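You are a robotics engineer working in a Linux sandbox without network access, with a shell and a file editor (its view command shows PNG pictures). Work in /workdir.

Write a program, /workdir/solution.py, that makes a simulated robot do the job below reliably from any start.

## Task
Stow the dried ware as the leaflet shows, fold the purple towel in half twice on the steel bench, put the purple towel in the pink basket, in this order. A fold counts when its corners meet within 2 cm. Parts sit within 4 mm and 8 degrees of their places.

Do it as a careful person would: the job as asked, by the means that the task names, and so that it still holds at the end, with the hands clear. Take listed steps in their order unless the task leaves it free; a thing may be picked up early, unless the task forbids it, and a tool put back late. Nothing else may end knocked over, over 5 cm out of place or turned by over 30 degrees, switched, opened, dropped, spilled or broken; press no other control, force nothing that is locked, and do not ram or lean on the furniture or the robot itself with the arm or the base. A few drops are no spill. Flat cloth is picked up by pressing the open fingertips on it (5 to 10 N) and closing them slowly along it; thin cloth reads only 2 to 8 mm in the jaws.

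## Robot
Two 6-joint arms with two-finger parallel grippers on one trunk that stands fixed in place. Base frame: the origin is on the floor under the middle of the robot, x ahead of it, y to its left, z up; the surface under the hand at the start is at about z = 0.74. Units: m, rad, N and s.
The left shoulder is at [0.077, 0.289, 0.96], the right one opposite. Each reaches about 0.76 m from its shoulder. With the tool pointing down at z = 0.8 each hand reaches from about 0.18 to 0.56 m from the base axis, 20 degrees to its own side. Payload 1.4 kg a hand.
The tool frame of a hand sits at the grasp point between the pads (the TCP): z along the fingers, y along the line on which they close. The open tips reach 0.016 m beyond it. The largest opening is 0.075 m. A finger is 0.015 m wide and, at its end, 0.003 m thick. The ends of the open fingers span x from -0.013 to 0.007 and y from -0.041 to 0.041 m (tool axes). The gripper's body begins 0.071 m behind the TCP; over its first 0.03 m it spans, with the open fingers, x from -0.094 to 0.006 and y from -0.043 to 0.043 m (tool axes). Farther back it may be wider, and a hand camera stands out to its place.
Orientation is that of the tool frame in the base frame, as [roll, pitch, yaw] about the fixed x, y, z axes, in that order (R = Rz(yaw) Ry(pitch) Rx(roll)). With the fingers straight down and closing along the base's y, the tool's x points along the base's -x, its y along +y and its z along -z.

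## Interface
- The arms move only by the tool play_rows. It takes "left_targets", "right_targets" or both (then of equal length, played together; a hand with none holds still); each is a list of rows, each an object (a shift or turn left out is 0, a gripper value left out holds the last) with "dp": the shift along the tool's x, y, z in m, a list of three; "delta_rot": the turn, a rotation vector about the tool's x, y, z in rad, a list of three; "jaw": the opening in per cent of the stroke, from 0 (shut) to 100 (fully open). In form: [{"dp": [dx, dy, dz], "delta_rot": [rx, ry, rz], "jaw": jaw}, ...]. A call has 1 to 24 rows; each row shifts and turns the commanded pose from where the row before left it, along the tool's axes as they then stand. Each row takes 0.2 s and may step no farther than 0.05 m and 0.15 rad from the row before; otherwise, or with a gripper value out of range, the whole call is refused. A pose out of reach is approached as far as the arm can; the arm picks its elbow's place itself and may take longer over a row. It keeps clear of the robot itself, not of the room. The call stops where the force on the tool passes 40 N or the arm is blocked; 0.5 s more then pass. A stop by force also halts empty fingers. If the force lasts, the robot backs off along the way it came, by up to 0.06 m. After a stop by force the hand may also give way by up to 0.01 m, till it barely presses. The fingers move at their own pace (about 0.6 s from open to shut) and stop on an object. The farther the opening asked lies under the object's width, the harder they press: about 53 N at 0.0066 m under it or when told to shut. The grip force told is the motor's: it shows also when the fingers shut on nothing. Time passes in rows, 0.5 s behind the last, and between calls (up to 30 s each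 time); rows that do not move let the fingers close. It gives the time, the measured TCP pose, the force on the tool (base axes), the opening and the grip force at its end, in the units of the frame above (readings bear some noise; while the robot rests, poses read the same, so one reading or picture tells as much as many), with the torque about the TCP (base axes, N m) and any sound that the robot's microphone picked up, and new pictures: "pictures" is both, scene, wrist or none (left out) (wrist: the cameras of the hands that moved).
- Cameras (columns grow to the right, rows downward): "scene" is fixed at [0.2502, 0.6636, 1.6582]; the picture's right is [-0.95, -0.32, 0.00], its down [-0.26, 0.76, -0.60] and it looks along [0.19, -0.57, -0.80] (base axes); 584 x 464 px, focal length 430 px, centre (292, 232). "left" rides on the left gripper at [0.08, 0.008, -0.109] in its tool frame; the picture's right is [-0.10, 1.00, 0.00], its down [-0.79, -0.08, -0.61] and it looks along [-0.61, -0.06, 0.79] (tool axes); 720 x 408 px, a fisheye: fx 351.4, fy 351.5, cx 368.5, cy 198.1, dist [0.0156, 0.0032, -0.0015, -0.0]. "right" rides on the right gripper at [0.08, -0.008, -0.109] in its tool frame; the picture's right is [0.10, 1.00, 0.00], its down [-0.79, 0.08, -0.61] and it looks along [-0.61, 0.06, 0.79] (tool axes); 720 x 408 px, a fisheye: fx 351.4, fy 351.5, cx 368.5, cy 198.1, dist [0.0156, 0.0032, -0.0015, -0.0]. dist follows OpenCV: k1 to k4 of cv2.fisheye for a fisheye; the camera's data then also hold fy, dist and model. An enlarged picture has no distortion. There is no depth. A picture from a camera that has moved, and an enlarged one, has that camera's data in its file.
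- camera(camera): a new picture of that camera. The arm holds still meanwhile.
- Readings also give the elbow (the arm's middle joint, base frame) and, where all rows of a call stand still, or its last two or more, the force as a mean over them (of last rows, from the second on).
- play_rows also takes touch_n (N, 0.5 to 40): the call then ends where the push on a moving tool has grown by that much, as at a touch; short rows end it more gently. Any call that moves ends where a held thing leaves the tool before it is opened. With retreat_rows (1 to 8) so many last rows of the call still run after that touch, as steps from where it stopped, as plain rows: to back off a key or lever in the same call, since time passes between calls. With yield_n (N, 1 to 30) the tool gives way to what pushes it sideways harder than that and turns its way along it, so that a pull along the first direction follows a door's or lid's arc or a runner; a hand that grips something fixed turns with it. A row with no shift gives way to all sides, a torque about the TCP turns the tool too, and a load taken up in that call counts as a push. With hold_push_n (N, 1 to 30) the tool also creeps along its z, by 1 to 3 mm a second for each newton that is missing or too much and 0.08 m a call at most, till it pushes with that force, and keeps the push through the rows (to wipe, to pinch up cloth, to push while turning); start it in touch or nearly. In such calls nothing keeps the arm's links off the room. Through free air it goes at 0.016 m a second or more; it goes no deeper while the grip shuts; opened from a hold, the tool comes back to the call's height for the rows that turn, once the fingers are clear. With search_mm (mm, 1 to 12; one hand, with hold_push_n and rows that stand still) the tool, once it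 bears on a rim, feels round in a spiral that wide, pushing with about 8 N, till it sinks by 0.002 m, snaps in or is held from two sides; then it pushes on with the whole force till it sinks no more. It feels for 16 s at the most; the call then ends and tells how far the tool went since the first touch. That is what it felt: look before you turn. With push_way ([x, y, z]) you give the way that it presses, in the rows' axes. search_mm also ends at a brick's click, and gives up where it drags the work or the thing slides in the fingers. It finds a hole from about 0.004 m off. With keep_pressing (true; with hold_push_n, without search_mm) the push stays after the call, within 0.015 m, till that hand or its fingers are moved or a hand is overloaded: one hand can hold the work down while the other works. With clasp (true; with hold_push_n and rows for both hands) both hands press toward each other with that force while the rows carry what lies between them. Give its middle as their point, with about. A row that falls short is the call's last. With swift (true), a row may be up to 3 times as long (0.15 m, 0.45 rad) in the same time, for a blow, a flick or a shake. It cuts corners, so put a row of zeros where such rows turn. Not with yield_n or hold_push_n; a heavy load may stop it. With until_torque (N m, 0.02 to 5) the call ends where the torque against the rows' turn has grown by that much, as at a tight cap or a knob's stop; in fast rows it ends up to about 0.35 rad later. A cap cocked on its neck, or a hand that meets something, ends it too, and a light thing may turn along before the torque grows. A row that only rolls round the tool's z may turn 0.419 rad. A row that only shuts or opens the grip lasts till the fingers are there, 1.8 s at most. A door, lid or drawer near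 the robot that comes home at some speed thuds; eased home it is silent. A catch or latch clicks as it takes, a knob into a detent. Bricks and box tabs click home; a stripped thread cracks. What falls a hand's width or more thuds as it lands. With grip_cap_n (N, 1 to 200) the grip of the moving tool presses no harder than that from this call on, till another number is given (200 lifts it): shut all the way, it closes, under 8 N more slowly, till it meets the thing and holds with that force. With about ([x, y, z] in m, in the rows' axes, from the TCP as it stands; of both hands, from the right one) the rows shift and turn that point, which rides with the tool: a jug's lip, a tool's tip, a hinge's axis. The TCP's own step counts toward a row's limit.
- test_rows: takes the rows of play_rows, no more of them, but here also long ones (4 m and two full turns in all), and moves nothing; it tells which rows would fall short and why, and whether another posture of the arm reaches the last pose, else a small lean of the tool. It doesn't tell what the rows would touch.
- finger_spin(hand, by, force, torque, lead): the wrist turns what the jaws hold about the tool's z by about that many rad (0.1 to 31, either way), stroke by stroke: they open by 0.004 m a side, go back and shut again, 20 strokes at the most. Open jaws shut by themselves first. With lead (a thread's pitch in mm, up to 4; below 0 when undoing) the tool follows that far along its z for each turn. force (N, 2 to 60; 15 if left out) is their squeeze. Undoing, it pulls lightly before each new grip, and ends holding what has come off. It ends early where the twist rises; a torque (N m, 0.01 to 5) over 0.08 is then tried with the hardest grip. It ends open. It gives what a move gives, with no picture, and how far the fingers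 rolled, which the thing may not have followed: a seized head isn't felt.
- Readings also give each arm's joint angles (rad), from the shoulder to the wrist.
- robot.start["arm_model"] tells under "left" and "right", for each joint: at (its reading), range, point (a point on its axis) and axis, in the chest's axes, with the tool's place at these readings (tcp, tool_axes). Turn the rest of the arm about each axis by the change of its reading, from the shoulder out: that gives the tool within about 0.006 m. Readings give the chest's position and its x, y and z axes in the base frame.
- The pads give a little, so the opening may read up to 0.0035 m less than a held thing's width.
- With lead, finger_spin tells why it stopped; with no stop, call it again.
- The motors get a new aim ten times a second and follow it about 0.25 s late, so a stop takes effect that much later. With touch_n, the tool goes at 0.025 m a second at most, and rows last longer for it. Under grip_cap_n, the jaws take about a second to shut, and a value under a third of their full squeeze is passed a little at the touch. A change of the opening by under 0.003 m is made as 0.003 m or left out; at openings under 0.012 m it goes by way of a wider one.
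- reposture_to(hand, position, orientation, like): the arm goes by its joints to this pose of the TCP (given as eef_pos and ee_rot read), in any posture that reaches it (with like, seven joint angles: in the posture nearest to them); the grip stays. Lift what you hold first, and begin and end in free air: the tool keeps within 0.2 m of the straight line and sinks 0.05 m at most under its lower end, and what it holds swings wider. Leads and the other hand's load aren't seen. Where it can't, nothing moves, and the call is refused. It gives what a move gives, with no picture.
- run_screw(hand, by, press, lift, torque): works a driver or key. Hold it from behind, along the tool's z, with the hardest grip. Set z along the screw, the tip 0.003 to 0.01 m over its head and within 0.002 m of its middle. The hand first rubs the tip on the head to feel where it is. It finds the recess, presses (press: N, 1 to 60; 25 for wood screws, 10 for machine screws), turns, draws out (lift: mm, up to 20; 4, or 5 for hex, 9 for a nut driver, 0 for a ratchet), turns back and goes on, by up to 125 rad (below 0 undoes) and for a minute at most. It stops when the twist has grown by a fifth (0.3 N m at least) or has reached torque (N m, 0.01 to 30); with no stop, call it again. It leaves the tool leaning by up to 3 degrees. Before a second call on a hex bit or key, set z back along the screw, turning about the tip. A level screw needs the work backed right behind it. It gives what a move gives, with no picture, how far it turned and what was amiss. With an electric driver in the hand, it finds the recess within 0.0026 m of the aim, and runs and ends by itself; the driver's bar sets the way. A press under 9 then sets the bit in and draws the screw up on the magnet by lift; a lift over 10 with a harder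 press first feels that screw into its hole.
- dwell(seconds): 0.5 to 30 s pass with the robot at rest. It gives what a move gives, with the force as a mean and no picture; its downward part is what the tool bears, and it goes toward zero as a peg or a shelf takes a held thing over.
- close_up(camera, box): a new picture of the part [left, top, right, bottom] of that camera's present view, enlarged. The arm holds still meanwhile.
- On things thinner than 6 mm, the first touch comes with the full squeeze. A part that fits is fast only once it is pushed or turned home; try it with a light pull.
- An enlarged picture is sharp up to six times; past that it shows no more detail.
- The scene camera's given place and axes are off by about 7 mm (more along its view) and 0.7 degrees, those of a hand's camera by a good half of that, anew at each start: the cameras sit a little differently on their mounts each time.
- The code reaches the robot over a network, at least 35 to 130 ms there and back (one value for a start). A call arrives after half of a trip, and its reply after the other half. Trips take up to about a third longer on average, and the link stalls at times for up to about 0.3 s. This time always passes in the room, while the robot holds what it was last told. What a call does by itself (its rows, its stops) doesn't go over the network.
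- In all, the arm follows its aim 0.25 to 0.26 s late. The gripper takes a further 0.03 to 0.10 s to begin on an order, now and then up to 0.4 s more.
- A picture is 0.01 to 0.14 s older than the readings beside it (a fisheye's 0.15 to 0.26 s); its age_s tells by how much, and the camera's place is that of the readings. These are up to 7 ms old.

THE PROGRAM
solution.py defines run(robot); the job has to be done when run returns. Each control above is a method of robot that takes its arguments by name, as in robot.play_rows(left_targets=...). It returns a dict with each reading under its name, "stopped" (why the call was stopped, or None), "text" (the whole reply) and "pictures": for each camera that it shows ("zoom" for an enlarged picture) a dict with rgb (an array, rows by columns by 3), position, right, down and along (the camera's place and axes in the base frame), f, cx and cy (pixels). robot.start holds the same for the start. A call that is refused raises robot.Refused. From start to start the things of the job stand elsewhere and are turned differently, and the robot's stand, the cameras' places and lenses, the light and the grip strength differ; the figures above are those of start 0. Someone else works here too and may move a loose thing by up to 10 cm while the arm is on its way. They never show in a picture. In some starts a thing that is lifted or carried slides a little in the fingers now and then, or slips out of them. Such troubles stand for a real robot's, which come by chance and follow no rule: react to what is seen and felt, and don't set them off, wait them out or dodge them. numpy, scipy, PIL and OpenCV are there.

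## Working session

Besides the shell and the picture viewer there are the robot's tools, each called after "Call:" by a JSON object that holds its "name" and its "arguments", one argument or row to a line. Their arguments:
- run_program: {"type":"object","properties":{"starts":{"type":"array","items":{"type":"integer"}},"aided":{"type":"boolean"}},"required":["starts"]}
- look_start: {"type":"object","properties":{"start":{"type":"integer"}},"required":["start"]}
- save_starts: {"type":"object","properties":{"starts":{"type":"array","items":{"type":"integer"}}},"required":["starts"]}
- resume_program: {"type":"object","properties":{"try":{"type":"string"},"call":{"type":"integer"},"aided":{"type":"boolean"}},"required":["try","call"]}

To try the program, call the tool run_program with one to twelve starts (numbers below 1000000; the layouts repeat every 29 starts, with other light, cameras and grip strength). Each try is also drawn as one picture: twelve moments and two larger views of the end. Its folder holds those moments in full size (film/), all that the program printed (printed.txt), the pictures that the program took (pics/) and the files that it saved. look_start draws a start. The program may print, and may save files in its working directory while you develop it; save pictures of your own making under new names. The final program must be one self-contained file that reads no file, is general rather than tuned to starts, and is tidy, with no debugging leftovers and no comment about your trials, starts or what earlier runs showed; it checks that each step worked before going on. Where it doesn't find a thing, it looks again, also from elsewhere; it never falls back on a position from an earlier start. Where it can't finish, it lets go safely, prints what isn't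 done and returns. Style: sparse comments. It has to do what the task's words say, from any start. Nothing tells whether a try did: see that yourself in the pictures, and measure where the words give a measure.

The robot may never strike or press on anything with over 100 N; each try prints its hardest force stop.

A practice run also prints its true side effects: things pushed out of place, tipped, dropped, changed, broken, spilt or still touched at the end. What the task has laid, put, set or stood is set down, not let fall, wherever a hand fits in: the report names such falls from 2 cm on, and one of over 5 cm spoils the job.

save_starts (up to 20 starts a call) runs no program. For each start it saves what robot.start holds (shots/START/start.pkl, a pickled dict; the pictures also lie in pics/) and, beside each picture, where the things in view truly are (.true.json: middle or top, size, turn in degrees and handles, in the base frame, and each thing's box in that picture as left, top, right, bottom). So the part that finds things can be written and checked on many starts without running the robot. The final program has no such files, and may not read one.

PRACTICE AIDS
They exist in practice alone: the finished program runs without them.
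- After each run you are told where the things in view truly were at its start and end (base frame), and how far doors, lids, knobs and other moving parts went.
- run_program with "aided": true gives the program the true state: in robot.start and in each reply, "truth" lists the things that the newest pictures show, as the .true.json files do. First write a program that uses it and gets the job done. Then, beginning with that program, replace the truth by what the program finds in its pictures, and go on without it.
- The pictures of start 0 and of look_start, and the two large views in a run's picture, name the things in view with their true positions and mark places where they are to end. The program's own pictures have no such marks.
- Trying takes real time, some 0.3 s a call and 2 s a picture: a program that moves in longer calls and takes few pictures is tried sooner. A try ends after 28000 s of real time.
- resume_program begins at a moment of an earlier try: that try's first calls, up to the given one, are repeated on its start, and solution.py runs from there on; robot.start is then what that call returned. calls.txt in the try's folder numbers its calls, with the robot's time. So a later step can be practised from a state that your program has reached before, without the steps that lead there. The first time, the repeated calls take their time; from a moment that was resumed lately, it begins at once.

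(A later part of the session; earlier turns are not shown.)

Call:
{"name": "run_program", "arguments": {
  "starts": [116,117,118,119,120,121,122,123,124,125,127,129],
  "aided": true
}}

```text
start 116: the program ran to its end; ended at 466 s after 240 calls; force stops 0; side effects: none; picture: runs/069_start116/film.png
truly, at the start (base frame, m): ware stand middle [0.595, -0.13, 0.881], turned -90.0 degrees; large nesting basin middle [0.422, -0.582, 0.773], turned -90.0 degrees; small nesting basin middle [0.265, -0.445, 0.77], turned -90.0 degrees; blue-rimmed rice bowl middle [0.35, 0.26, 0.771], turned -90.0 degrees; blue-rimmed rice bowl middle [0.239, 0.361, 0.771], turned -90.0 degrees; blue-rimmed rice bowl middle [0.239, 0.159, 0.771], turned -90.0 degrees; blue-rimmed rice bowl middle [0.461, 0.361, 0.771], turned -90.0 degrees; blue-rimmed rice bowl middle [0.461, 0.159, 0.771], turned -90.0 degrees; blue-rimmed rice bowl middle [0.24, -0.618, 0.771], turned -90.0 degrees; short ladle middle [0.579, -0.52, 0.753], turned -90.0 degrees; short ladle middle [0.635, -0.56, 0.753], turned 90.0 degrees; short ladle middle [0.691, -0.519, 0.753], turned -90.0 degrees; purple towel middle [0.312, -0.137, 0.755], its own corners [[0.365, -0.177, 0.741], [0.337, -0.082, 0.741], [0.228, -0.046, 0.742], [0.27, -0.294, 0.745]], 45% lying open; steel bench top [0.57, -0.33, 0.74], turned -90.0 degrees; ware basket top [0.621, 0.234, 0.744], turned -90.0 degrees; blue draining tray middle [0.35, -0.52, 0.745], turned -90.0 degrees
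truly, at the end (base frame, m): ware stand middle [0.595, -0.13, 0.881], turned -90.0 degrees; large nesting basin middle [0.422, -0.582, 0.773], turned -90.0 degrees; small nesting basin middle [0.265, -0.445, 0.77], turned -90.0 degrees; blue-rimmed rice bowl middle [0.593, -0.005, 0.784], turned -179.0 degrees; blue-rimmed rice bowl middle [0.593, -0.004, 0.812], turned 135.0 degrees; blue-rimmed rice bowl middle [0.593, -0.004, 0.803], turned 45.0 degrees; blue-rimmed rice bowl middle [0.593, -0.005, 0.793], turned -135.0 degrees; blue-rimmed rice bowl middle [0.593, -0.005, 0.775], turned -45.0 degrees; blue-rimmed rice bowl middle [0.24, -0.618, 0.771], turned -90.0 degrees; short ladle middle [0.579, -0.52, 0.753], turned -90.0 degrees; short ladle middle [0.635, -0.56, 0.753], turned 90.0 degrees; short ladle middle [0.691, -0.519, 0.753], turned -90.0 degrees; purple towel middle [0.639, 0.256, 0.753], its own corners [[0.566, 0.301, 0.748], [0.572, 0.312, 0.75], [0.579, 0.319, 0.756], [0.572, 0.302, 0.745]], 26% lying open; steel bench top [0.57, -0.33, 0.74], turned -90.0 degrees; ware basket top [0.621, 0.234, 0.744], turned -90.0 degrees; pink basket middle [0.621, 0.234, 0.757], turned -90.0 degrees

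start 117: the program ran to its end; ended at 372 s after 200 calls; force stops 0; side effects: none; picture: runs/069_start117/film.png
truly, at the start (base frame, m): ware stand middle [0.645, -0.08, 0.881], turned -90.0 degrees; large nesting basin middle [0.472, -0.532, 0.773], turned -90.0 degrees; small nesting basin middle [0.315, -0.395, 0.77], turned -90.0 degrees; blue-rimmed rice bowl middle [0.4, 0.31, 0.771], turned -90.0 degrees; blue-rimmed rice bowl middle [0.289, 0.411, 0.771], turned -90.0 degrees; blue-rimmed rice bowl middle [0.289, 0.209, 0.771], turned -90.0 degrees; blue-rimmed rice bowl middle [0.511, 0.411, 0.771], turned -90.0 degrees; blue-rimmed rice bowl middle [0.511, 0.209, 0.771], turned -90.0 degrees; blue-rimmed rice bowl middle [0.29, -0.568, 0.771], turned -90.0 degrees; short ladle middle [0.629, -0.469, 0.753], turned -90.0 degrees; short ladle middle [0.685, -0.51, 0.753], turned 90.0 degrees; short ladle middle [0.741, -0.469, 0.753], turned -90.0 degrees; purple towel middle [0.362, -0.087, 0.755], its own corners [[0.415, -0.127, 0.741], [0.387, -0.031, 0.741], [0.278, 0.004, 0.742], [0.32, -0.244, 0.745]], 45% lying open; steel bench top [0.62, -0.28, 0.74], turned -90.0 degrees; ware basket top [0.685, 0.273, 0.744], turned -93.0 degrees; blue draining tray middle [0.4, -0.47, 0.745], turned -90.0 degrees
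truly, at the end (base frame, m): ware stand middle [0.645, -0.08, 0.881], turned -90.0 degrees; large nesting basin middle [0.472, -0.532, 0.773], turned -90.0 degrees; small nesting basin middle [0.315, -0.395, 0.77], turned -90.0 degrees; blue-rimmed rice bowl middle [0.643, 0.045, 0.784], turned 155.0 degrees; blue-rimmed rice bowl middle [0.643, 0.044, 0.812], turned 154.0 degrees; blue-rimmed rice bowl middle [0.643, 0.045, 0.803], turned 42.0 degrees; blue-rimmed rice bowl middle [0.643, 0.045, 0.793], turned -137.0 degrees; blue-rimmed rice bowl middle [0.643, 0.045, 0.775], turned -47.0 degrees; blue-rimmed rice bowl middle [0.29, -0.568, 0.771], turned -90.0 degrees; short ladle middle [0.629, -0.469, 0.753], turned -90.0 degrees; short ladle middle [0.685, -0.51, 0.753], turned 90.0 degrees; short ladle middle [0.741, -0.469, 0.753], turned -90.0 degrees; purple towel middle [0.71, 0.275, 0.755], its own corners [[0.63, 0.325, 0.747], [0.645, 0.346, 0.752], [0.654, 0.354, 0.753], [0.65, 0.32, 0.745]], 26% lying open; steel bench top [0.62, -0.28, 0.74], turned -90.0 degrees; ware basket top [0.685, 0.273, 0.744], turned -93.0 degrees; pink basket middle [0.685, 0.273, 0.757], turned -93.0 degrees

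start 118: the program ran to its end; ended at 346 s after 183 calls; force stops 0; side effects: none; picture: runs/069_start118/film.png
truly, at the start (base frame, m): ware stand middle [0.595, -0.081, 0.881], turned -90.0 degrees; large nesting basin middle [0.422, -0.532, 0.773], turned -90.0 degrees; small nesting basin middle [0.265, -0.395, 0.77], turned -90.0 degrees; blue-rimmed rice bowl middle [0.35, 0.31, 0.771], turned -90.0 degrees; blue-rimmed rice bowl middle [0.239, 0.411, 0.771], turned -90.0 degrees; blue-rimmed rice bowl middle [0.239, 0.209, 0.771], turned -90.0 degrees; blue-rimmed rice bowl middle [0.461, 0.411, 0.771], turned -90.0 degrees; blue-rimmed rice bowl middle [0.461, 0.209, 0.771], turned -90.0 degrees; blue-rimmed rice bowl middle [0.24, -0.568, 0.771], turned -90.0 degrees; short ladle middle [0.593, -0.461, 0.753], turned -91.0 degrees; short ladle middle [0.648, -0.502, 0.753], turned 89.0 degrees; short ladle middle [0.705, -0.463, 0.753], turned -91.0 degrees; purple towel middle [0.312, -0.088, 0.755], its own corners [[0.365, -0.128, 0.741], [0.337, -0.032, 0.741], [0.228, 0.004, 0.742], [0.27, -0.244, 0.745]], 45% lying open; steel bench top [0.57, -0.28, 0.74], turned -90.0 degrees; ware basket top [0.621, 0.284, 0.744], turned -90.0 degrees; blue draining tray middle [0.35, -0.47, 0.745], turned -90.0 degrees
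truly, at the end (base frame, m): ware stand middle [0.595, -0.081, 0.881], turned -90.0 degrees; large nesting basin middle [0.422, -0.532, 0.773], turned -90.0 degrees; small nesting basin middle [0.265, -0.395, 0.77], turned -90.0 degrees; blue-rimmed rice bowl middle [0.59, 0.043, 0.784], turned 180.0 degrees; blue-rimmed rice bowl middle [0.59, 0.043, 0.812], turned 156.0 degrees; blue-rimmed rice bowl middle [0.59, 0.043, 0.803], turned 21.0 degrees; blue-rimmed rice bowl middle [0.59, 0.043, 0.793], turned -136.0 degrees; blue-rimmed rice bowl middle [0.59, 0.043, 0.775], turned -45.0 degrees; blue-rimmed rice bowl middle [0.24, -0.568, 0.771], turned -90.0 degrees; short ladle middle [0.593, -0.461, 0.753], turned -91.0 degrees; short ladle middle [0.648, -0.502, 0.753], turned 89.0 degrees; short ladle middle [0.705, -0.463, 0.753], turned -91.0 degrees; purple towel middle [0.632, 0.289, 0.754], its own corners [[0.562, 0.345, 0.752], [0.567, 0.354, 0.751], [0.581, 0.367, 0.753], [0.569, 0.323, 0.745]], 26% lying open; steel bench top [0.57, -0.28, 0.74], turned -90.0 degrees; ware basket top [0.621, 0.284, 0.744], turned -90.0 degrees; pink basket middle [0.621, 0.284, 0.757], turned -90.0 degrees

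start 119: the program ran to its end; ended at 376 s after 196 calls; force stops 0; side effects: none; picture: runs/069_start119/film.png
truly, at the start (base frame, m): ware stand middle [0.645, -0.08, 0.881], turned -90.0 degrees; large nesting basin middle [0.472, -0.532, 0.773], turned -90.0 degrees; small nesting basin middle [0.315, -0.395, 0.77], turned -90.0 degrees; blue-rimmed rice bowl middle [0.4, 0.31, 0.771], turned -90.0 degrees; blue-rimmed rice bowl middle [0.289, 0.411, 0.771], turned -90.0 degrees; blue-rimmed rice bowl middle [0.289, 0.209, 0.771], turned -90.0 degrees; blue-rimmed rice bowl middle [0.511, 0.411, 0.771], turned -90.0 degrees; blue-rimmed rice bowl middle [0.511, 0.209, 0.771], turned -90.0 degrees; blue-rimmed rice bowl middle [0.29, -0.568, 0.771], turned -90.0 degrees; short ladle middle [0.634, -0.463, 0.753], turned -91.0 degrees; short ladle middle [0.689, -0.505, 0.753], turned 89.0 degrees; short ladle middle [0.746, -0.465, 0.753], turned -91.0 degrees; purple towel middle [0.362, -0.087, 0.755], its own corners [[0.415, -0.127, 0.741], [0.387, -0.031, 0.741], [0.278, 0.004, 0.742], [0.32, -0.244, 0.745]], 45% lying open; steel bench top [0.62, -0.28, 0.74], turned -90.0 degrees; ware basket top [0.671, 0.284, 0.744], turned -90.0 degrees; blue draining tray middle [0.4, -0.47, 0.745], turned -90.0 degrees
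truly, at the end (base frame, m): ware stand middle [0.645, -0.08, 0.881], turned -90.0 degrees; large nesting basin middle [0.472, -0.532, 0.773], turned -90.0 degrees; small nesting basin middle [0.315, -0.395, 0.77], turned -90.0 degrees; blue-rimmed rice bowl middle [0.64, 0.044, 0.784], turned -113.0 degrees; blue-rimmed rice bowl middle [0.639, 0.044, 0.812], turned 158.0 degrees; blue-rimmed rice bowl middle [0.639, 0.044, 0.803], turned 45.0 degrees; blue-rimmed rice bowl middle [0.64, 0.044, 0.793], turned -135.0 degrees; blue-rimmed rice bowl middle [0.64, 0.044, 0.775], turned -46.0 degrees; blue-rimmed rice bowl middle [0.29, -0.568, 0.771], turned -90.0 degrees; short ladle middle [0.634, -0.463, 0.753], turned -91.0 degrees; short ladle middle [0.689, -0.505, 0.753], turned 89.0 degrees; short ladle middle [0.746, -0.465, 0.753], turned -91.0 degrees; purple towel middle [0.687, 0.291, 0.753], its own corners [[0.615, 0.35, 0.747], [0.619, 0.341, 0.759], [0.63, 0.356, 0.758], [0.617, 0.338, 0.745]], 26% lying open; steel bench top [0.62, -0.28, 0.74], turned -90.0 degrees; ware basket top [0.671, 0.284, 0.744], turned -90.0 degrees; pink basket middle [0.671, 0.284, 0.757], turned -90.0 degrees

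start 120: the program ran to its end; ended at 500 s after 271 calls; force stops 0; side effects: none; picture: runs/069_start120/film.png
truly, at the start (base frame, m): ware stand middle [0.595, -0.181, 0.881], turned -90.0 degrees; large nesting basin middle [0.422, -0.632, 0.773], turned -90.0 degrees; small nesting basin middle [0.265, -0.495, 0.77], turned -90.0 degrees; blue-rimmed rice bowl middle [0.35, 0.21, 0.771], turned -90.0 degrees; blue-rimmed rice bowl middle [0.239, 0.311, 0.771], turned -90.0 degrees; blue-rimmed rice bowl middle [0.239, 0.109, 0.771], turned -90.0 degrees; blue-rimmed rice bowl middle [0.461, 0.311, 0.771], turned -90.0 degrees; blue-rimmed rice bowl middle [0.461, 0.109, 0.771], turned -90.0 degrees; blue-rimmed rice bowl middle [0.24, -0.668, 0.771], turned -90.0 degrees; short ladle middle [0.579, -0.57, 0.753], turned -90.0 degrees; short ladle middle [0.635, -0.61, 0.753], turned 90.0 degrees; short ladle middle [0.691, -0.57, 0.753], turned -90.0 degrees; purple towel middle [0.312, -0.188, 0.755], its own corners [[0.365, -0.228, 0.741], [0.337, -0.132, 0.741], [0.228, -0.096, 0.742], [0.27, -0.344, 0.745]], 45% lying open; steel bench top [0.57, -0.38, 0.74], turned -90.0 degrees; ware basket top [0.642, 0.174, 0.744], turned -92.0 degrees; blue draining tray middle [0.35, 0.21, 0.745], turned -90.0 degrees
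truly, at the end (base frame, m): ware stand middle [0.595, -0.181, 0.881], turned -90.0 degrees; large nesting basin middle [0.422, -0.632, 0.773], turned -90.0 degrees; small nesting basin middle [0.265, -0.495, 0.77], turned -90.0 degrees; blue-rimmed rice bowl middle [0.587, -0.055, 0.784], turned 156.0 degrees; blue-rimmed rice bowl middle [0.587, -0.055, 0.812], turned 132.0 degrees; blue-rimmed rice bowl middle [0.587, -0.055, 0.803], turned 43.0 degrees; blue-rimmed rice bowl middle [0.587, -0.055, 0.793], turned -159.0 degrees; blue-rimmed rice bowl middle [0.587, -0.054, 0.775], turned -24.0 degrees; blue-rimmed rice bowl middle [0.24, -0.668, 0.771], turned -90.0 degrees; short ladle middle [0.579, -0.57, 0.753], turned -90.0 degrees; short ladle middle [0.635, -0.61, 0.753], turned 90.0 degrees; short ladle middle [0.691, -0.57, 0.753], turned -90.0 degrees; purple towel middle [0.383, 0.005, 0.751], its own corners [[0.445, 0.069, 0.752], [0.458, 0.065, 0.754], [0.461, 0.053, 0.766], [0.443, 0.07, 0.745]], 27% lying open; steel bench top [0.57, -0.38, 0.74], turned -90.0 degrees; ware basket top [0.642, 0.174, 0.744], turned -92.0 degrees; blue draining tray middle [0.351, 0.201, 0.745], turned -90.0 degrees

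start 121: the program ran to its end; ended at 363 s after 190 calls; force stops 0; side effects: none; picture: runs/069_start121/film.png
truly, at the start (base frame, m): ware stand middle [0.595, -0.18, 0.881], turned -90.0 degrees; large nesting basin middle [0.422, -0.632, 0.773], turned -90.0 degrees; small nesting basin middle [0.265, -0.495, 0.77], turned -90.0 degrees; blue-rimmed rice bowl middle [0.35, 0.21, 0.771], turned -90.0 degrees; blue-rimmed rice bowl middle [0.239, 0.311, 0.771], turned -90.0 degrees; blue-rimmed rice bowl middle [0.239, 0.109, 0.771], turned -90.0 degrees; blue-rimmed rice bowl middle [0.461, 0.311, 0.771], turned -90.0 degrees; blue-rimmed rice bowl middle [0.461, 0.109, 0.771], turned -90.0 degrees; blue-rimmed rice bowl middle [0.24, -0.668, 0.771], turned -90.0 degrees; short ladle middle [0.579, -0.57, 0.753], turned -90.0 degrees; short ladle middle [0.635, -0.61, 0.753], turned 90.0 degrees; short ladle middle [0.691, -0.569, 0.753], turned -90.0 degrees; purple towel middle [0.312, -0.187, 0.755], its own corners [[0.365, -0.227, 0.741], [0.337, -0.132, 0.741], [0.228, -0.096, 0.742], [0.27, -0.344, 0.745]], 45% lying open; steel bench top [0.57, -0.38, 0.74], turned -90.0 degrees; ware basket top [0.624, 0.165, 0.744], turned -90.0 degrees; blue draining tray middle [0.35, -0.57, 0.745], turned -90.0 degrees
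truly, at the end (base frame, m): ware stand middle [0.595, -0.18, 0.881], turned -90.0 degrees; large nesting basin middle [0.422, -0.632, 0.773], turned -90.0 degrees; small nesting basin middle [0.265, -0.495, 0.77], turned -90.0 degrees; blue-rimmed rice bowl middle [0.589, -0.055, 0.784], turned 158.0 degrees; blue-rimmed rice bowl middle [0.589, -0.055, 0.812], turned 136.0 degrees; blue-rimmed rice bowl middle [0.589, -0.055, 0.803], turned 45.0 degrees; blue-rimmed rice bowl middle [0.589, -0.055, 0.793], turned -157.0 degrees; blue-rimmed rice bowl middle [0.589, -0.055, 0.775], turned -22.0 degrees; blue-rimmed rice bowl middle [0.24, -0.668, 0.771], turned -90.0 degrees; short ladle middle [0.579, -0.57, 0.753], turned -90.0 degrees; short ladle middle [0.635, -0.61, 0.753], turned 90.0 degrees; short ladle middle [0.691, -0.569, 0.753], turned -90.0 degrees; purple towel middle [0.638, 0.178, 0.753], its own corners [[0.567, 0.233, 0.747], [0.574, 0.238, 0.749], [0.582, 0.242, 0.756], [0.574, 0.227, 0.745]], 26% lying open; steel bench top [0.57, -0.38, 0.74], turned -90.0 degrees; ware basket top [0.623, 0.165, 0.744], turned -90.0 degrees; pink basket middle [0.623, 0.165, 0.757], turned -90.0 degrees

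start 122: the program ran to its end; ended at 334 s after 168 calls; force stops 0; side effects: none; picture: runs/069_start122/film.png
truly, at the start (base frame, m): ware stand middle [0.645, -0.031, 0.881], turned -90.0 degrees; large nesting basin middle [0.472, -0.482, 0.773], turned -90.0 degrees; small nesting basin middle [0.315, -0.345, 0.77], turned -90.0 degrees; blue-rimmed rice bowl middle [0.4, 0.36, 0.771], turned -90.0 degrees; blue-rimmed rice bowl middle [0.289, 0.461, 0.771], turned -90.0 degrees; blue-rimmed rice bowl middle [0.289, 0.259, 0.771], turned -90.0 degrees; blue-rimmed rice bowl middle [0.511, 0.461, 0.771], turned -90.0 degrees; blue-rimmed rice bowl middle [0.511, 0.259, 0.771], turned -90.0 degrees; blue-rimmed rice bowl middle [0.29, -0.518, 0.771], turned -90.0 degrees; short ladle middle [0.648, -0.424, 0.753], turned -87.0 degrees; short ladle middle [0.706, -0.461, 0.753], turned 93.0 degrees; short ladle middle [0.76, -0.417, 0.753], turned -87.0 degrees; purple towel middle [0.362, -0.038, 0.755], its own corners [[0.415, -0.078, 0.741], [0.387, 0.018, 0.741], [0.278, 0.054, 0.742], [0.32, -0.194, 0.745]], 45% lying open; steel bench top [0.62, -0.23, 0.74], turned -90.0 degrees; ware basket top [0.689, 0.322, 0.744], turned -91.0 degrees; blue draining tray middle [0.4, 0.36, 0.745], turned -90.0 degrees
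truly, at the end (base frame, m): ware stand middle [0.645, -0.031, 0.881], turned -90.0 degrees; large nesting basin middle [0.472, -0.482, 0.773], turned -90.0 degrees; small nesting basin middle [0.315, -0.345, 0.77], turned -90.0 degrees; blue-rimmed rice bowl middle [0.64, 0.092, 0.784], turned -92.0 degrees; blue-rimmed rice bowl middle [0.64, 0.092, 0.812], turned 155.0 degrees; blue-rimmed rice bowl middle [0.64, 0.092, 0.803], turned 43.0 degrees; blue-rimmed rice bowl middle [0.64, 0.092, 0.793], turned -115.0 degrees; blue-rimmed rice bowl middle [0.64, 0.092, 0.775], turned -47.0 degrees; blue-rimmed rice bowl middle [0.29, -0.518, 0.771], turned -90.0 degrees; short ladle middle [0.648, -0.424, 0.753], turned -87.0 degrees; short ladle middle [0.706, -0.461, 0.753], turned 93.0 degrees; short ladle middle [0.76, -0.417, 0.753], turned -87.0 degrees; purple towel middle [0.71, 0.335, 0.755], its own corners [[0.637, 0.387, 0.745], [0.64, 0.397, 0.745], [0.654, 0.412, 0.758], [0.651, 0.349, 0.745]], 27% lying open; steel bench top [0.62, -0.23, 0.74], turned -90.0 degrees; ware basket top [0.689, 0.322, 0.744], turned -91.0 degrees; pink basket middle [0.689, 0.322, 0.757], turned -91.0 degrees

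start 123: the program ran to its end; ended at 78 s after 38 calls; force stops 0; side effects: none; picture: runs/069_start123/film.png
truly, at the start (base frame, m): ware stand middle [0.595, -0.181, 0.881], turned -90.0 degrees; large nesting basin middle [0.422, -0.632, 0.773], turned -90.0 degrees; small nesting basin middle [0.265, -0.495, 0.77], turned -90.0 degrees; blue-rimmed rice bowl middle [0.35, 0.21, 0.771], turned -90.0 degrees; blue-rimmed rice bowl middle [0.239, 0.311, 0.771], turned -90.0 degrees; blue-rimmed rice bowl middle [0.239, 0.109, 0.771], turned -90.0 degrees; blue-rimmed rice bowl middle [0.461, 0.311, 0.771], turned -90.0 degrees; blue-rimmed rice bowl middle [0.461, 0.109, 0.771], turned -90.0 degrees; blue-rimmed rice bowl middle [0.24, -0.668, 0.771], turned -90.0 degrees; short ladle middle [0.579, -0.57, 0.753], turned -90.0 degrees; short ladle middle [0.635, -0.61, 0.753], turned 90.0 degrees; short ladle middle [0.691, -0.57, 0.753], turned -90.0 degrees; purple towel middle [0.312, -0.188, 0.755], its own corners [[0.365, -0.228, 0.741], [0.337, -0.132, 0.741], [0.228, -0.096, 0.742], [0.27, -0.344, 0.745]], 45% lying open; steel bench top [0.57, -0.38, 0.74], turned -90.0 degrees; ware basket top [0.621, 0.184, 0.744], turned -90.0 degrees; blue draining tray middle [0.35, -0.57, 0.745], turned -90.0 degrees
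truly, at the end (base frame, m): ware stand middle [0.595, -0.181, 0.881], turned -90.0 degrees; large nesting basin middle [0.422, -0.632, 0.773], turned -90.0 degrees; small nesting basin middle [0.265, -0.495, 0.77], turned -90.0 degrees; blue-rimmed rice bowl middle [0.59, -0.054, 0.784], turned 158.0 degrees; blue-rimmed rice bowl middle [0.239, 0.311, 0.771], turned -90.0 degrees; blue-rimmed rice bowl middle [0.239, 0.109, 0.771], turned -90.0 degrees; blue-rimmed rice bowl middle [0.423, 0.295, 0.771], turned -88.0 degrees; blue-rimmed rice bowl middle [0.59, -0.054, 0.775], turned -22.0 degrees; blue-rimmed rice bowl middle [0.24, -0.668, 0.771], turned -90.0 degrees; short ladle middle [0.579, -0.57, 0.753], turned -90.0 degrees; short ladle middle [0.635, -0.61, 0.753], turned 90.0 degrees; short ladle middle [0.691, -0.57, 0.753], turned -90.0 degrees; purple towel middle [0.312, -0.188, 0.755], its own corners [[0.365, -0.228, 0.741], [0.337, -0.132, 0.741], [0.228, -0.096, 0.742], [0.27, -0.344, 0.745]], 45% lying open; steel bench top [0.57, -0.38, 0.74], turned -90.0 degrees; ware basket top [0.621, 0.184, 0.744], turned -90.0 degrees; blue draining tray middle [0.35, 0.21, 0.745], turned -90.0 degrees

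start 124: the program ran to its end; ended at 286 s after 141 calls; force stops 0; side effects: none; picture: runs/069_start124/film.png
truly, at the start (base frame, m): ware stand middle [0.595, -0.08, 0.881], turned -90.0 degrees; large nesting basin middle [0.422, -0.532, 0.773], turned -90.0 degrees; small nesting basin middle [0.265, -0.395, 0.77], turned -90.0 degrees; blue-rimmed rice bowl middle [0.35, 0.31, 0.771], turned -90.0 degrees; blue-rimmed rice bowl middle [0.239, 0.411, 0.771], turned -90.0 degrees; blue-rimmed rice bowl middle [0.239, 0.209, 0.771], turned -90.0 degrees; blue-rimmed rice bowl middle [0.461, 0.411, 0.771], turned -90.0 degrees; blue-rimmed rice bowl middle [0.461, 0.209, 0.771], turned -90.0 degrees; blue-rimmed rice bowl middle [0.24, -0.568, 0.771], turned -90.0 degrees; short ladle middle [0.579, -0.47, 0.753], turned -90.0 degrees; short ladle middle [0.635, -0.51, 0.753], turned 90.0 degrees; short ladle middle [0.691, -0.469, 0.753], turned -90.0 degrees; purple towel middle [0.312, -0.087, 0.755], its own corners [[0.365, -0.127, 0.741], [0.337, -0.032, 0.741], [0.228, 0.004, 0.742], [0.27, -0.244, 0.745]], 45% lying open; steel bench top [0.57, -0.28, 0.74], turned -90.0 degrees; ware basket top [0.621, 0.284, 0.744], turned -90.0 degrees; blue draining tray middle [0.35, -0.47, 0.745], turned -90.0 degrees
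truly, at the end (base frame, m): ware stand middle [0.595, -0.08, 0.881], turned -90.0 degrees; large nesting basin middle [0.422, -0.532, 0.773], turned -90.0 degrees; small nesting basin middle [0.265, -0.395, 0.77], turned -90.0 degrees; blue-rimmed rice bowl middle [0.592, 0.047, 0.784], turned -180.0 degrees; blue-rimmed rice bowl middle [0.592, 0.047, 0.812], turned 135.0 degrees; blue-rimmed rice bowl middle [0.592, 0.047, 0.803], turned 46.0 degrees; blue-rimmed rice bowl middle [0.592, 0.047, 0.793], turned -112.0 degrees; blue-rimmed rice bowl middle [0.592, 0.047, 0.775], turned -44.0 degrees; blue-rimmed rice bowl middle [0.24, -0.568, 0.771], turned -90.0 degrees; short ladle middle [0.579, -0.47, 0.753], turned -90.0 degrees; short ladle middle [0.635, -0.51, 0.753], turned 90.0 degrees; short ladle middle [0.691, -0.469, 0.753], turned -90.0 degrees; purple towel middle [0.391, 0.022, 0.749], its own corners [[0.435, 0.122, 0.741], [0.234, -0.043, 0.742], [0.341, -0.095, 0.75], [0.472, 0.128, 0.758]], 53% lying open; steel bench top [0.57, -0.28, 0.74], turned -90.0 degrees; ware basket top [0.621, 0.284, 0.744], turned -90.0 degrees; blue draining tray middle [0.35, 0.31, 0.745], turned -90.0 degrees

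start 125: the program ran to its end; ended at 344 s after 171 calls; force stops 0; side effects: none; picture: runs/069_start125/film.png
truly, at the start (base frame, m): ware stand middle [0.645, -0.131, 0.881], turned -90.0 degrees; large nesting basin middle [0.472, -0.582, 0.773], turned -90.0 degrees; small nesting basin middle [0.315, -0.445, 0.77], turned -90.0 degrees; blue-rimmed rice bowl middle [0.4, 0.26, 0.771], turned -90.0 degrees; blue-rimmed rice bowl middle [0.289, 0.361, 0.771], turned -90.0 degrees; blue-rimmed rice bowl middle [0.289, 0.159, 0.771], turned -90.0 degrees; blue-rimmed rice bowl middle [0.511, 0.361, 0.771], turned -90.0 degrees; blue-rimmed rice bowl middle [0.511, 0.159, 0.771], turned -90.0 degrees; blue-rimmed rice bowl middle [0.29, -0.618, 0.771], turned -90.0 degrees; short ladle middle [0.629, -0.52, 0.753], turned -90.0 degrees; short ladle middle [0.685, -0.56, 0.753], turned 90.0 degrees; short ladle middle [0.741, -0.52, 0.753], turned -90.0 degrees; purple towel middle [0.362, -0.138, 0.755], its own corners [[0.415, -0.178, 0.741], [0.387, -0.082, 0.741], [0.278, -0.046, 0.742], [0.32, -0.294, 0.745]], 45% lying open; steel bench top [0.62, -0.33, 0.74], turned -90.0 degrees; ware basket top [0.671, 0.234, 0.744], turned -90.0 degrees; blue draining tray middle [0.4, -0.52, 0.745], turned -90.0 degrees
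truly, at the end (base frame, m): ware stand middle [0.645, -0.131, 0.881], turned -90.0 degrees; large nesting basin middle [0.472, -0.582, 0.773], turned -90.0 degrees; small nesting basin middle [0.315, -0.445, 0.77], turned -90.0 degrees; blue-rimmed rice bowl middle [0.639, -0.005, 0.785], turned -115.0 degrees; blue-rimmed rice bowl middle [0.301, 0.298, 0.771], turned -89.0 degrees; blue-rimmed rice bowl middle [0.639, -0.005, 0.804], turned 43.0 degrees; blue-rimmed rice bowl middle [0.639, -0.005, 0.795], turned -115.0 degrees; blue-rimmed rice bowl middle [0.639, -0.005, 0.775], turned -21.0 degrees; blue-rimmed rice bowl middle [0.29, -0.618, 0.771], turned -90.0 degrees; short ladle middle [0.629, -0.52, 0.753], turned -90.0 degrees; short ladle middle [0.685, -0.56, 0.753], turned 90.0 degrees; short ladle middle [0.741, -0.52, 0.753], turned -90.0 degrees; purple towel middle [0.681, 0.242, 0.755], its own corners [[0.638, 0.28, 0.745], [0.625, 0.308, 0.75], [0.636, 0.317, 0.766], [0.632, 0.266, 0.745]], 25% lying open; steel bench top [0.62, -0.33, 0.74], turned -90.0 degrees; ware basket top [0.671, 0.234, 0.744], turned -90.0 degrees; pink basket middle [0.671, 0.234, 0.757], turned -90.0 degrees

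start 127: the program ran to its end; ended at 371 s after 187 calls; force stops 0; side effects: none; picture: runs/069_start127/film.png
truly, at the start (base frame, m): ware stand middle [0.645, -0.131, 0.881], turned -90.0 degrees; large nesting basin middle [0.472, -0.582, 0.773], turned -90.0 degrees; small nesting basin middle [0.315, -0.445, 0.77], turned -90.0 degrees; blue-rimmed rice bowl middle [0.4, 0.26, 0.771], turned -90.0 degrees; blue-rimmed rice bowl middle [0.289, 0.361, 0.771], turned -90.0 degrees; blue-rimmed rice bowl middle [0.289, 0.159, 0.771], turned -90.0 degrees; blue-rimmed rice bowl middle [0.511, 0.361, 0.771], turned -90.0 degrees; blue-rimmed rice bowl middle [0.511, 0.159, 0.771], turned -90.0 degrees; blue-rimmed rice bowl middle [0.29, -0.618, 0.771], turned -90.0 degrees; short ladle middle [0.629, -0.52, 0.753], turned -90.0 degrees; short ladle middle [0.685, -0.56, 0.753], turned 90.0 degrees; short ladle middle [0.741, -0.52, 0.753], turned -90.0 degrees; purple towel middle [0.362, -0.138, 0.755], its own corners [[0.415, -0.178, 0.741], [0.387, -0.082, 0.741], [0.278, -0.046, 0.742], [0.32, -0.294, 0.745]], 45% lying open; steel bench top [0.62, -0.33, 0.74], turned -90.0 degrees; ware basket top [0.674, 0.225, 0.744], turned -89.0 degrees; blue draining tray middle [0.4, 0.26, 0.745], turned -90.0 degrees
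truly, at the end (base frame, m): ware stand middle [0.645, -0.131, 0.881], turned -90.0 degrees; large nesting basin middle [0.472, -0.582, 0.773], turned -90.0 degrees; small nesting basin middle [0.315, -0.445, 0.77], turned -90.0 degrees; blue-rimmed rice bowl middle [0.638, -0.004, 0.784], turned -114.0 degrees; blue-rimmed rice bowl middle [0.638, -0.004, 0.812], turned 156.0 degrees; blue-rimmed rice bowl middle [0.638, -0.004, 0.803], turned 44.0 degrees; blue-rimmed rice bowl middle [0.638, -0.004, 0.793], turned -159.0 degrees; blue-rimmed rice bowl middle [0.638, -0.004, 0.775], turned -23.0 degrees; blue-rimmed rice bowl middle [0.29, -0.618, 0.771], turned -90.0 degrees; short ladle middle [0.629, -0.52, 0.753], turned -90.0 degrees; short ladle middle [0.685, -0.56, 0.753], turned 90.0 degrees; short ladle middle [0.741, -0.52, 0.753], turned -90.0 degrees; purple towel middle [0.694, 0.243, 0.754], its own corners [[0.62, 0.298, 0.745], [0.622, 0.297, 0.75], [0.634, 0.313, 0.762], [0.647, 0.256, 0.745]], 25% lying open; steel bench top [0.62, -0.33, 0.74], turned -90.0 degrees; ware basket top [0.672, 0.225, 0.744], turned -89.0 degrees; pink basket middle [0.672, 0.225, 0.757], turned -89.0 degrees

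start 129: the program ran to its end; ended at 108 s after 51 calls; force stops 0; side effects: ware bowl1 is still touched; picture: runs/069_start129/film.png
truly, at the start (base frame, m): ware stand middle [0.645, -0.131, 0.881], turned -90.0 degrees; large nesting basin middle [0.472, -0.582, 0.773], turned -90.0 degrees; small nesting basin middle [0.315, -0.445, 0.77], turned -90.0 degrees; blue-rimmed rice bowl middle [0.4, 0.26, 0.771], turned -90.0 degrees; blue-rimmed rice bowl middle [0.289, 0.361, 0.771], turned -90.0 degrees; blue-rimmed rice bowl middle [0.289, 0.159, 0.771], turned -90.0 degrees; blue-rimmed rice bowl middle [0.511, 0.361, 0.771], turned -90.0 degrees; blue-rimmed rice bowl middle [0.511, 0.159, 0.771], turned -90.0 degrees; blue-rimmed rice bowl middle [0.29, -0.618, 0.771], turned -90.0 degrees; short ladle middle [0.629, -0.52, 0.753], turned -90.0 degrees; short ladle middle [0.685, -0.56, 0.753], turned 90.0 degrees; short ladle middle [0.741, -0.52, 0.753], turned -90.0 degrees; purple towel middle [0.362, -0.138, 0.755], its own corners [[0.415, -0.178, 0.741], [0.387, -0.082, 0.741], [0.278, -0.046, 0.742], [0.32, -0.294, 0.745]], 45% lying open; steel bench top [0.62, -0.33, 0.74], turned -90.0 degrees; ware basket top [0.678, 0.228, 0.744], turned -93.0 degrees; blue draining tray middle [0.4, -0.52, 0.745], turned -90.0 degrees
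truly, at the end (base frame, m): ware stand middle [0.645, -0.13, 0.881], turned -90.0 degrees; large nesting basin middle [0.472, -0.582, 0.773], turned -90.0 degrees; small nesting basin middle [0.315, -0.445, 0.77], turned -90.0 degrees; blue-rimmed rice bowl middle [0.64, -0.007, 0.784], turned -113.0 degrees; blue-rimmed rice bowl middle [0.289, 0.361, 0.771], turned -89.0 degrees; blue-rimmed rice bowl middle [0.64, -0.007, 0.803], turned 45.0 degrees; blue-rimmed rice bowl middle [0.64, -0.007, 0.794], turned -113.0 degrees; blue-rimmed rice bowl middle [0.64, -0.007, 0.775], turned -23.0 degrees; blue-rimmed rice bowl middle [0.29, -0.618, 0.771], turned -90.0 degrees; short ladle middle [0.629, -0.52, 0.753], turned -90.0 degrees; short ladle middle [0.685, -0.56, 0.753], turned 90.0 degrees; short ladle middle [0.741, -0.52, 0.753], turned -90.0 degrees; purple towel middle [0.362, -0.138, 0.755], its own corners [[0.415, -0.178, 0.741], [0.387, -0.082, 0.741], [0.278, -0.046, 0.742], [0.32, -0.294, 0.745]], 45% lying open; steel bench top [0.62, -0.33, 0.74], turned -90.0 degrees; ware basket top [0.678, 0.228, 0.744], turned -93.0 degrees; blue draining tray middle [0.4, 0.26, 0.745], turned -90.0 degrees
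```

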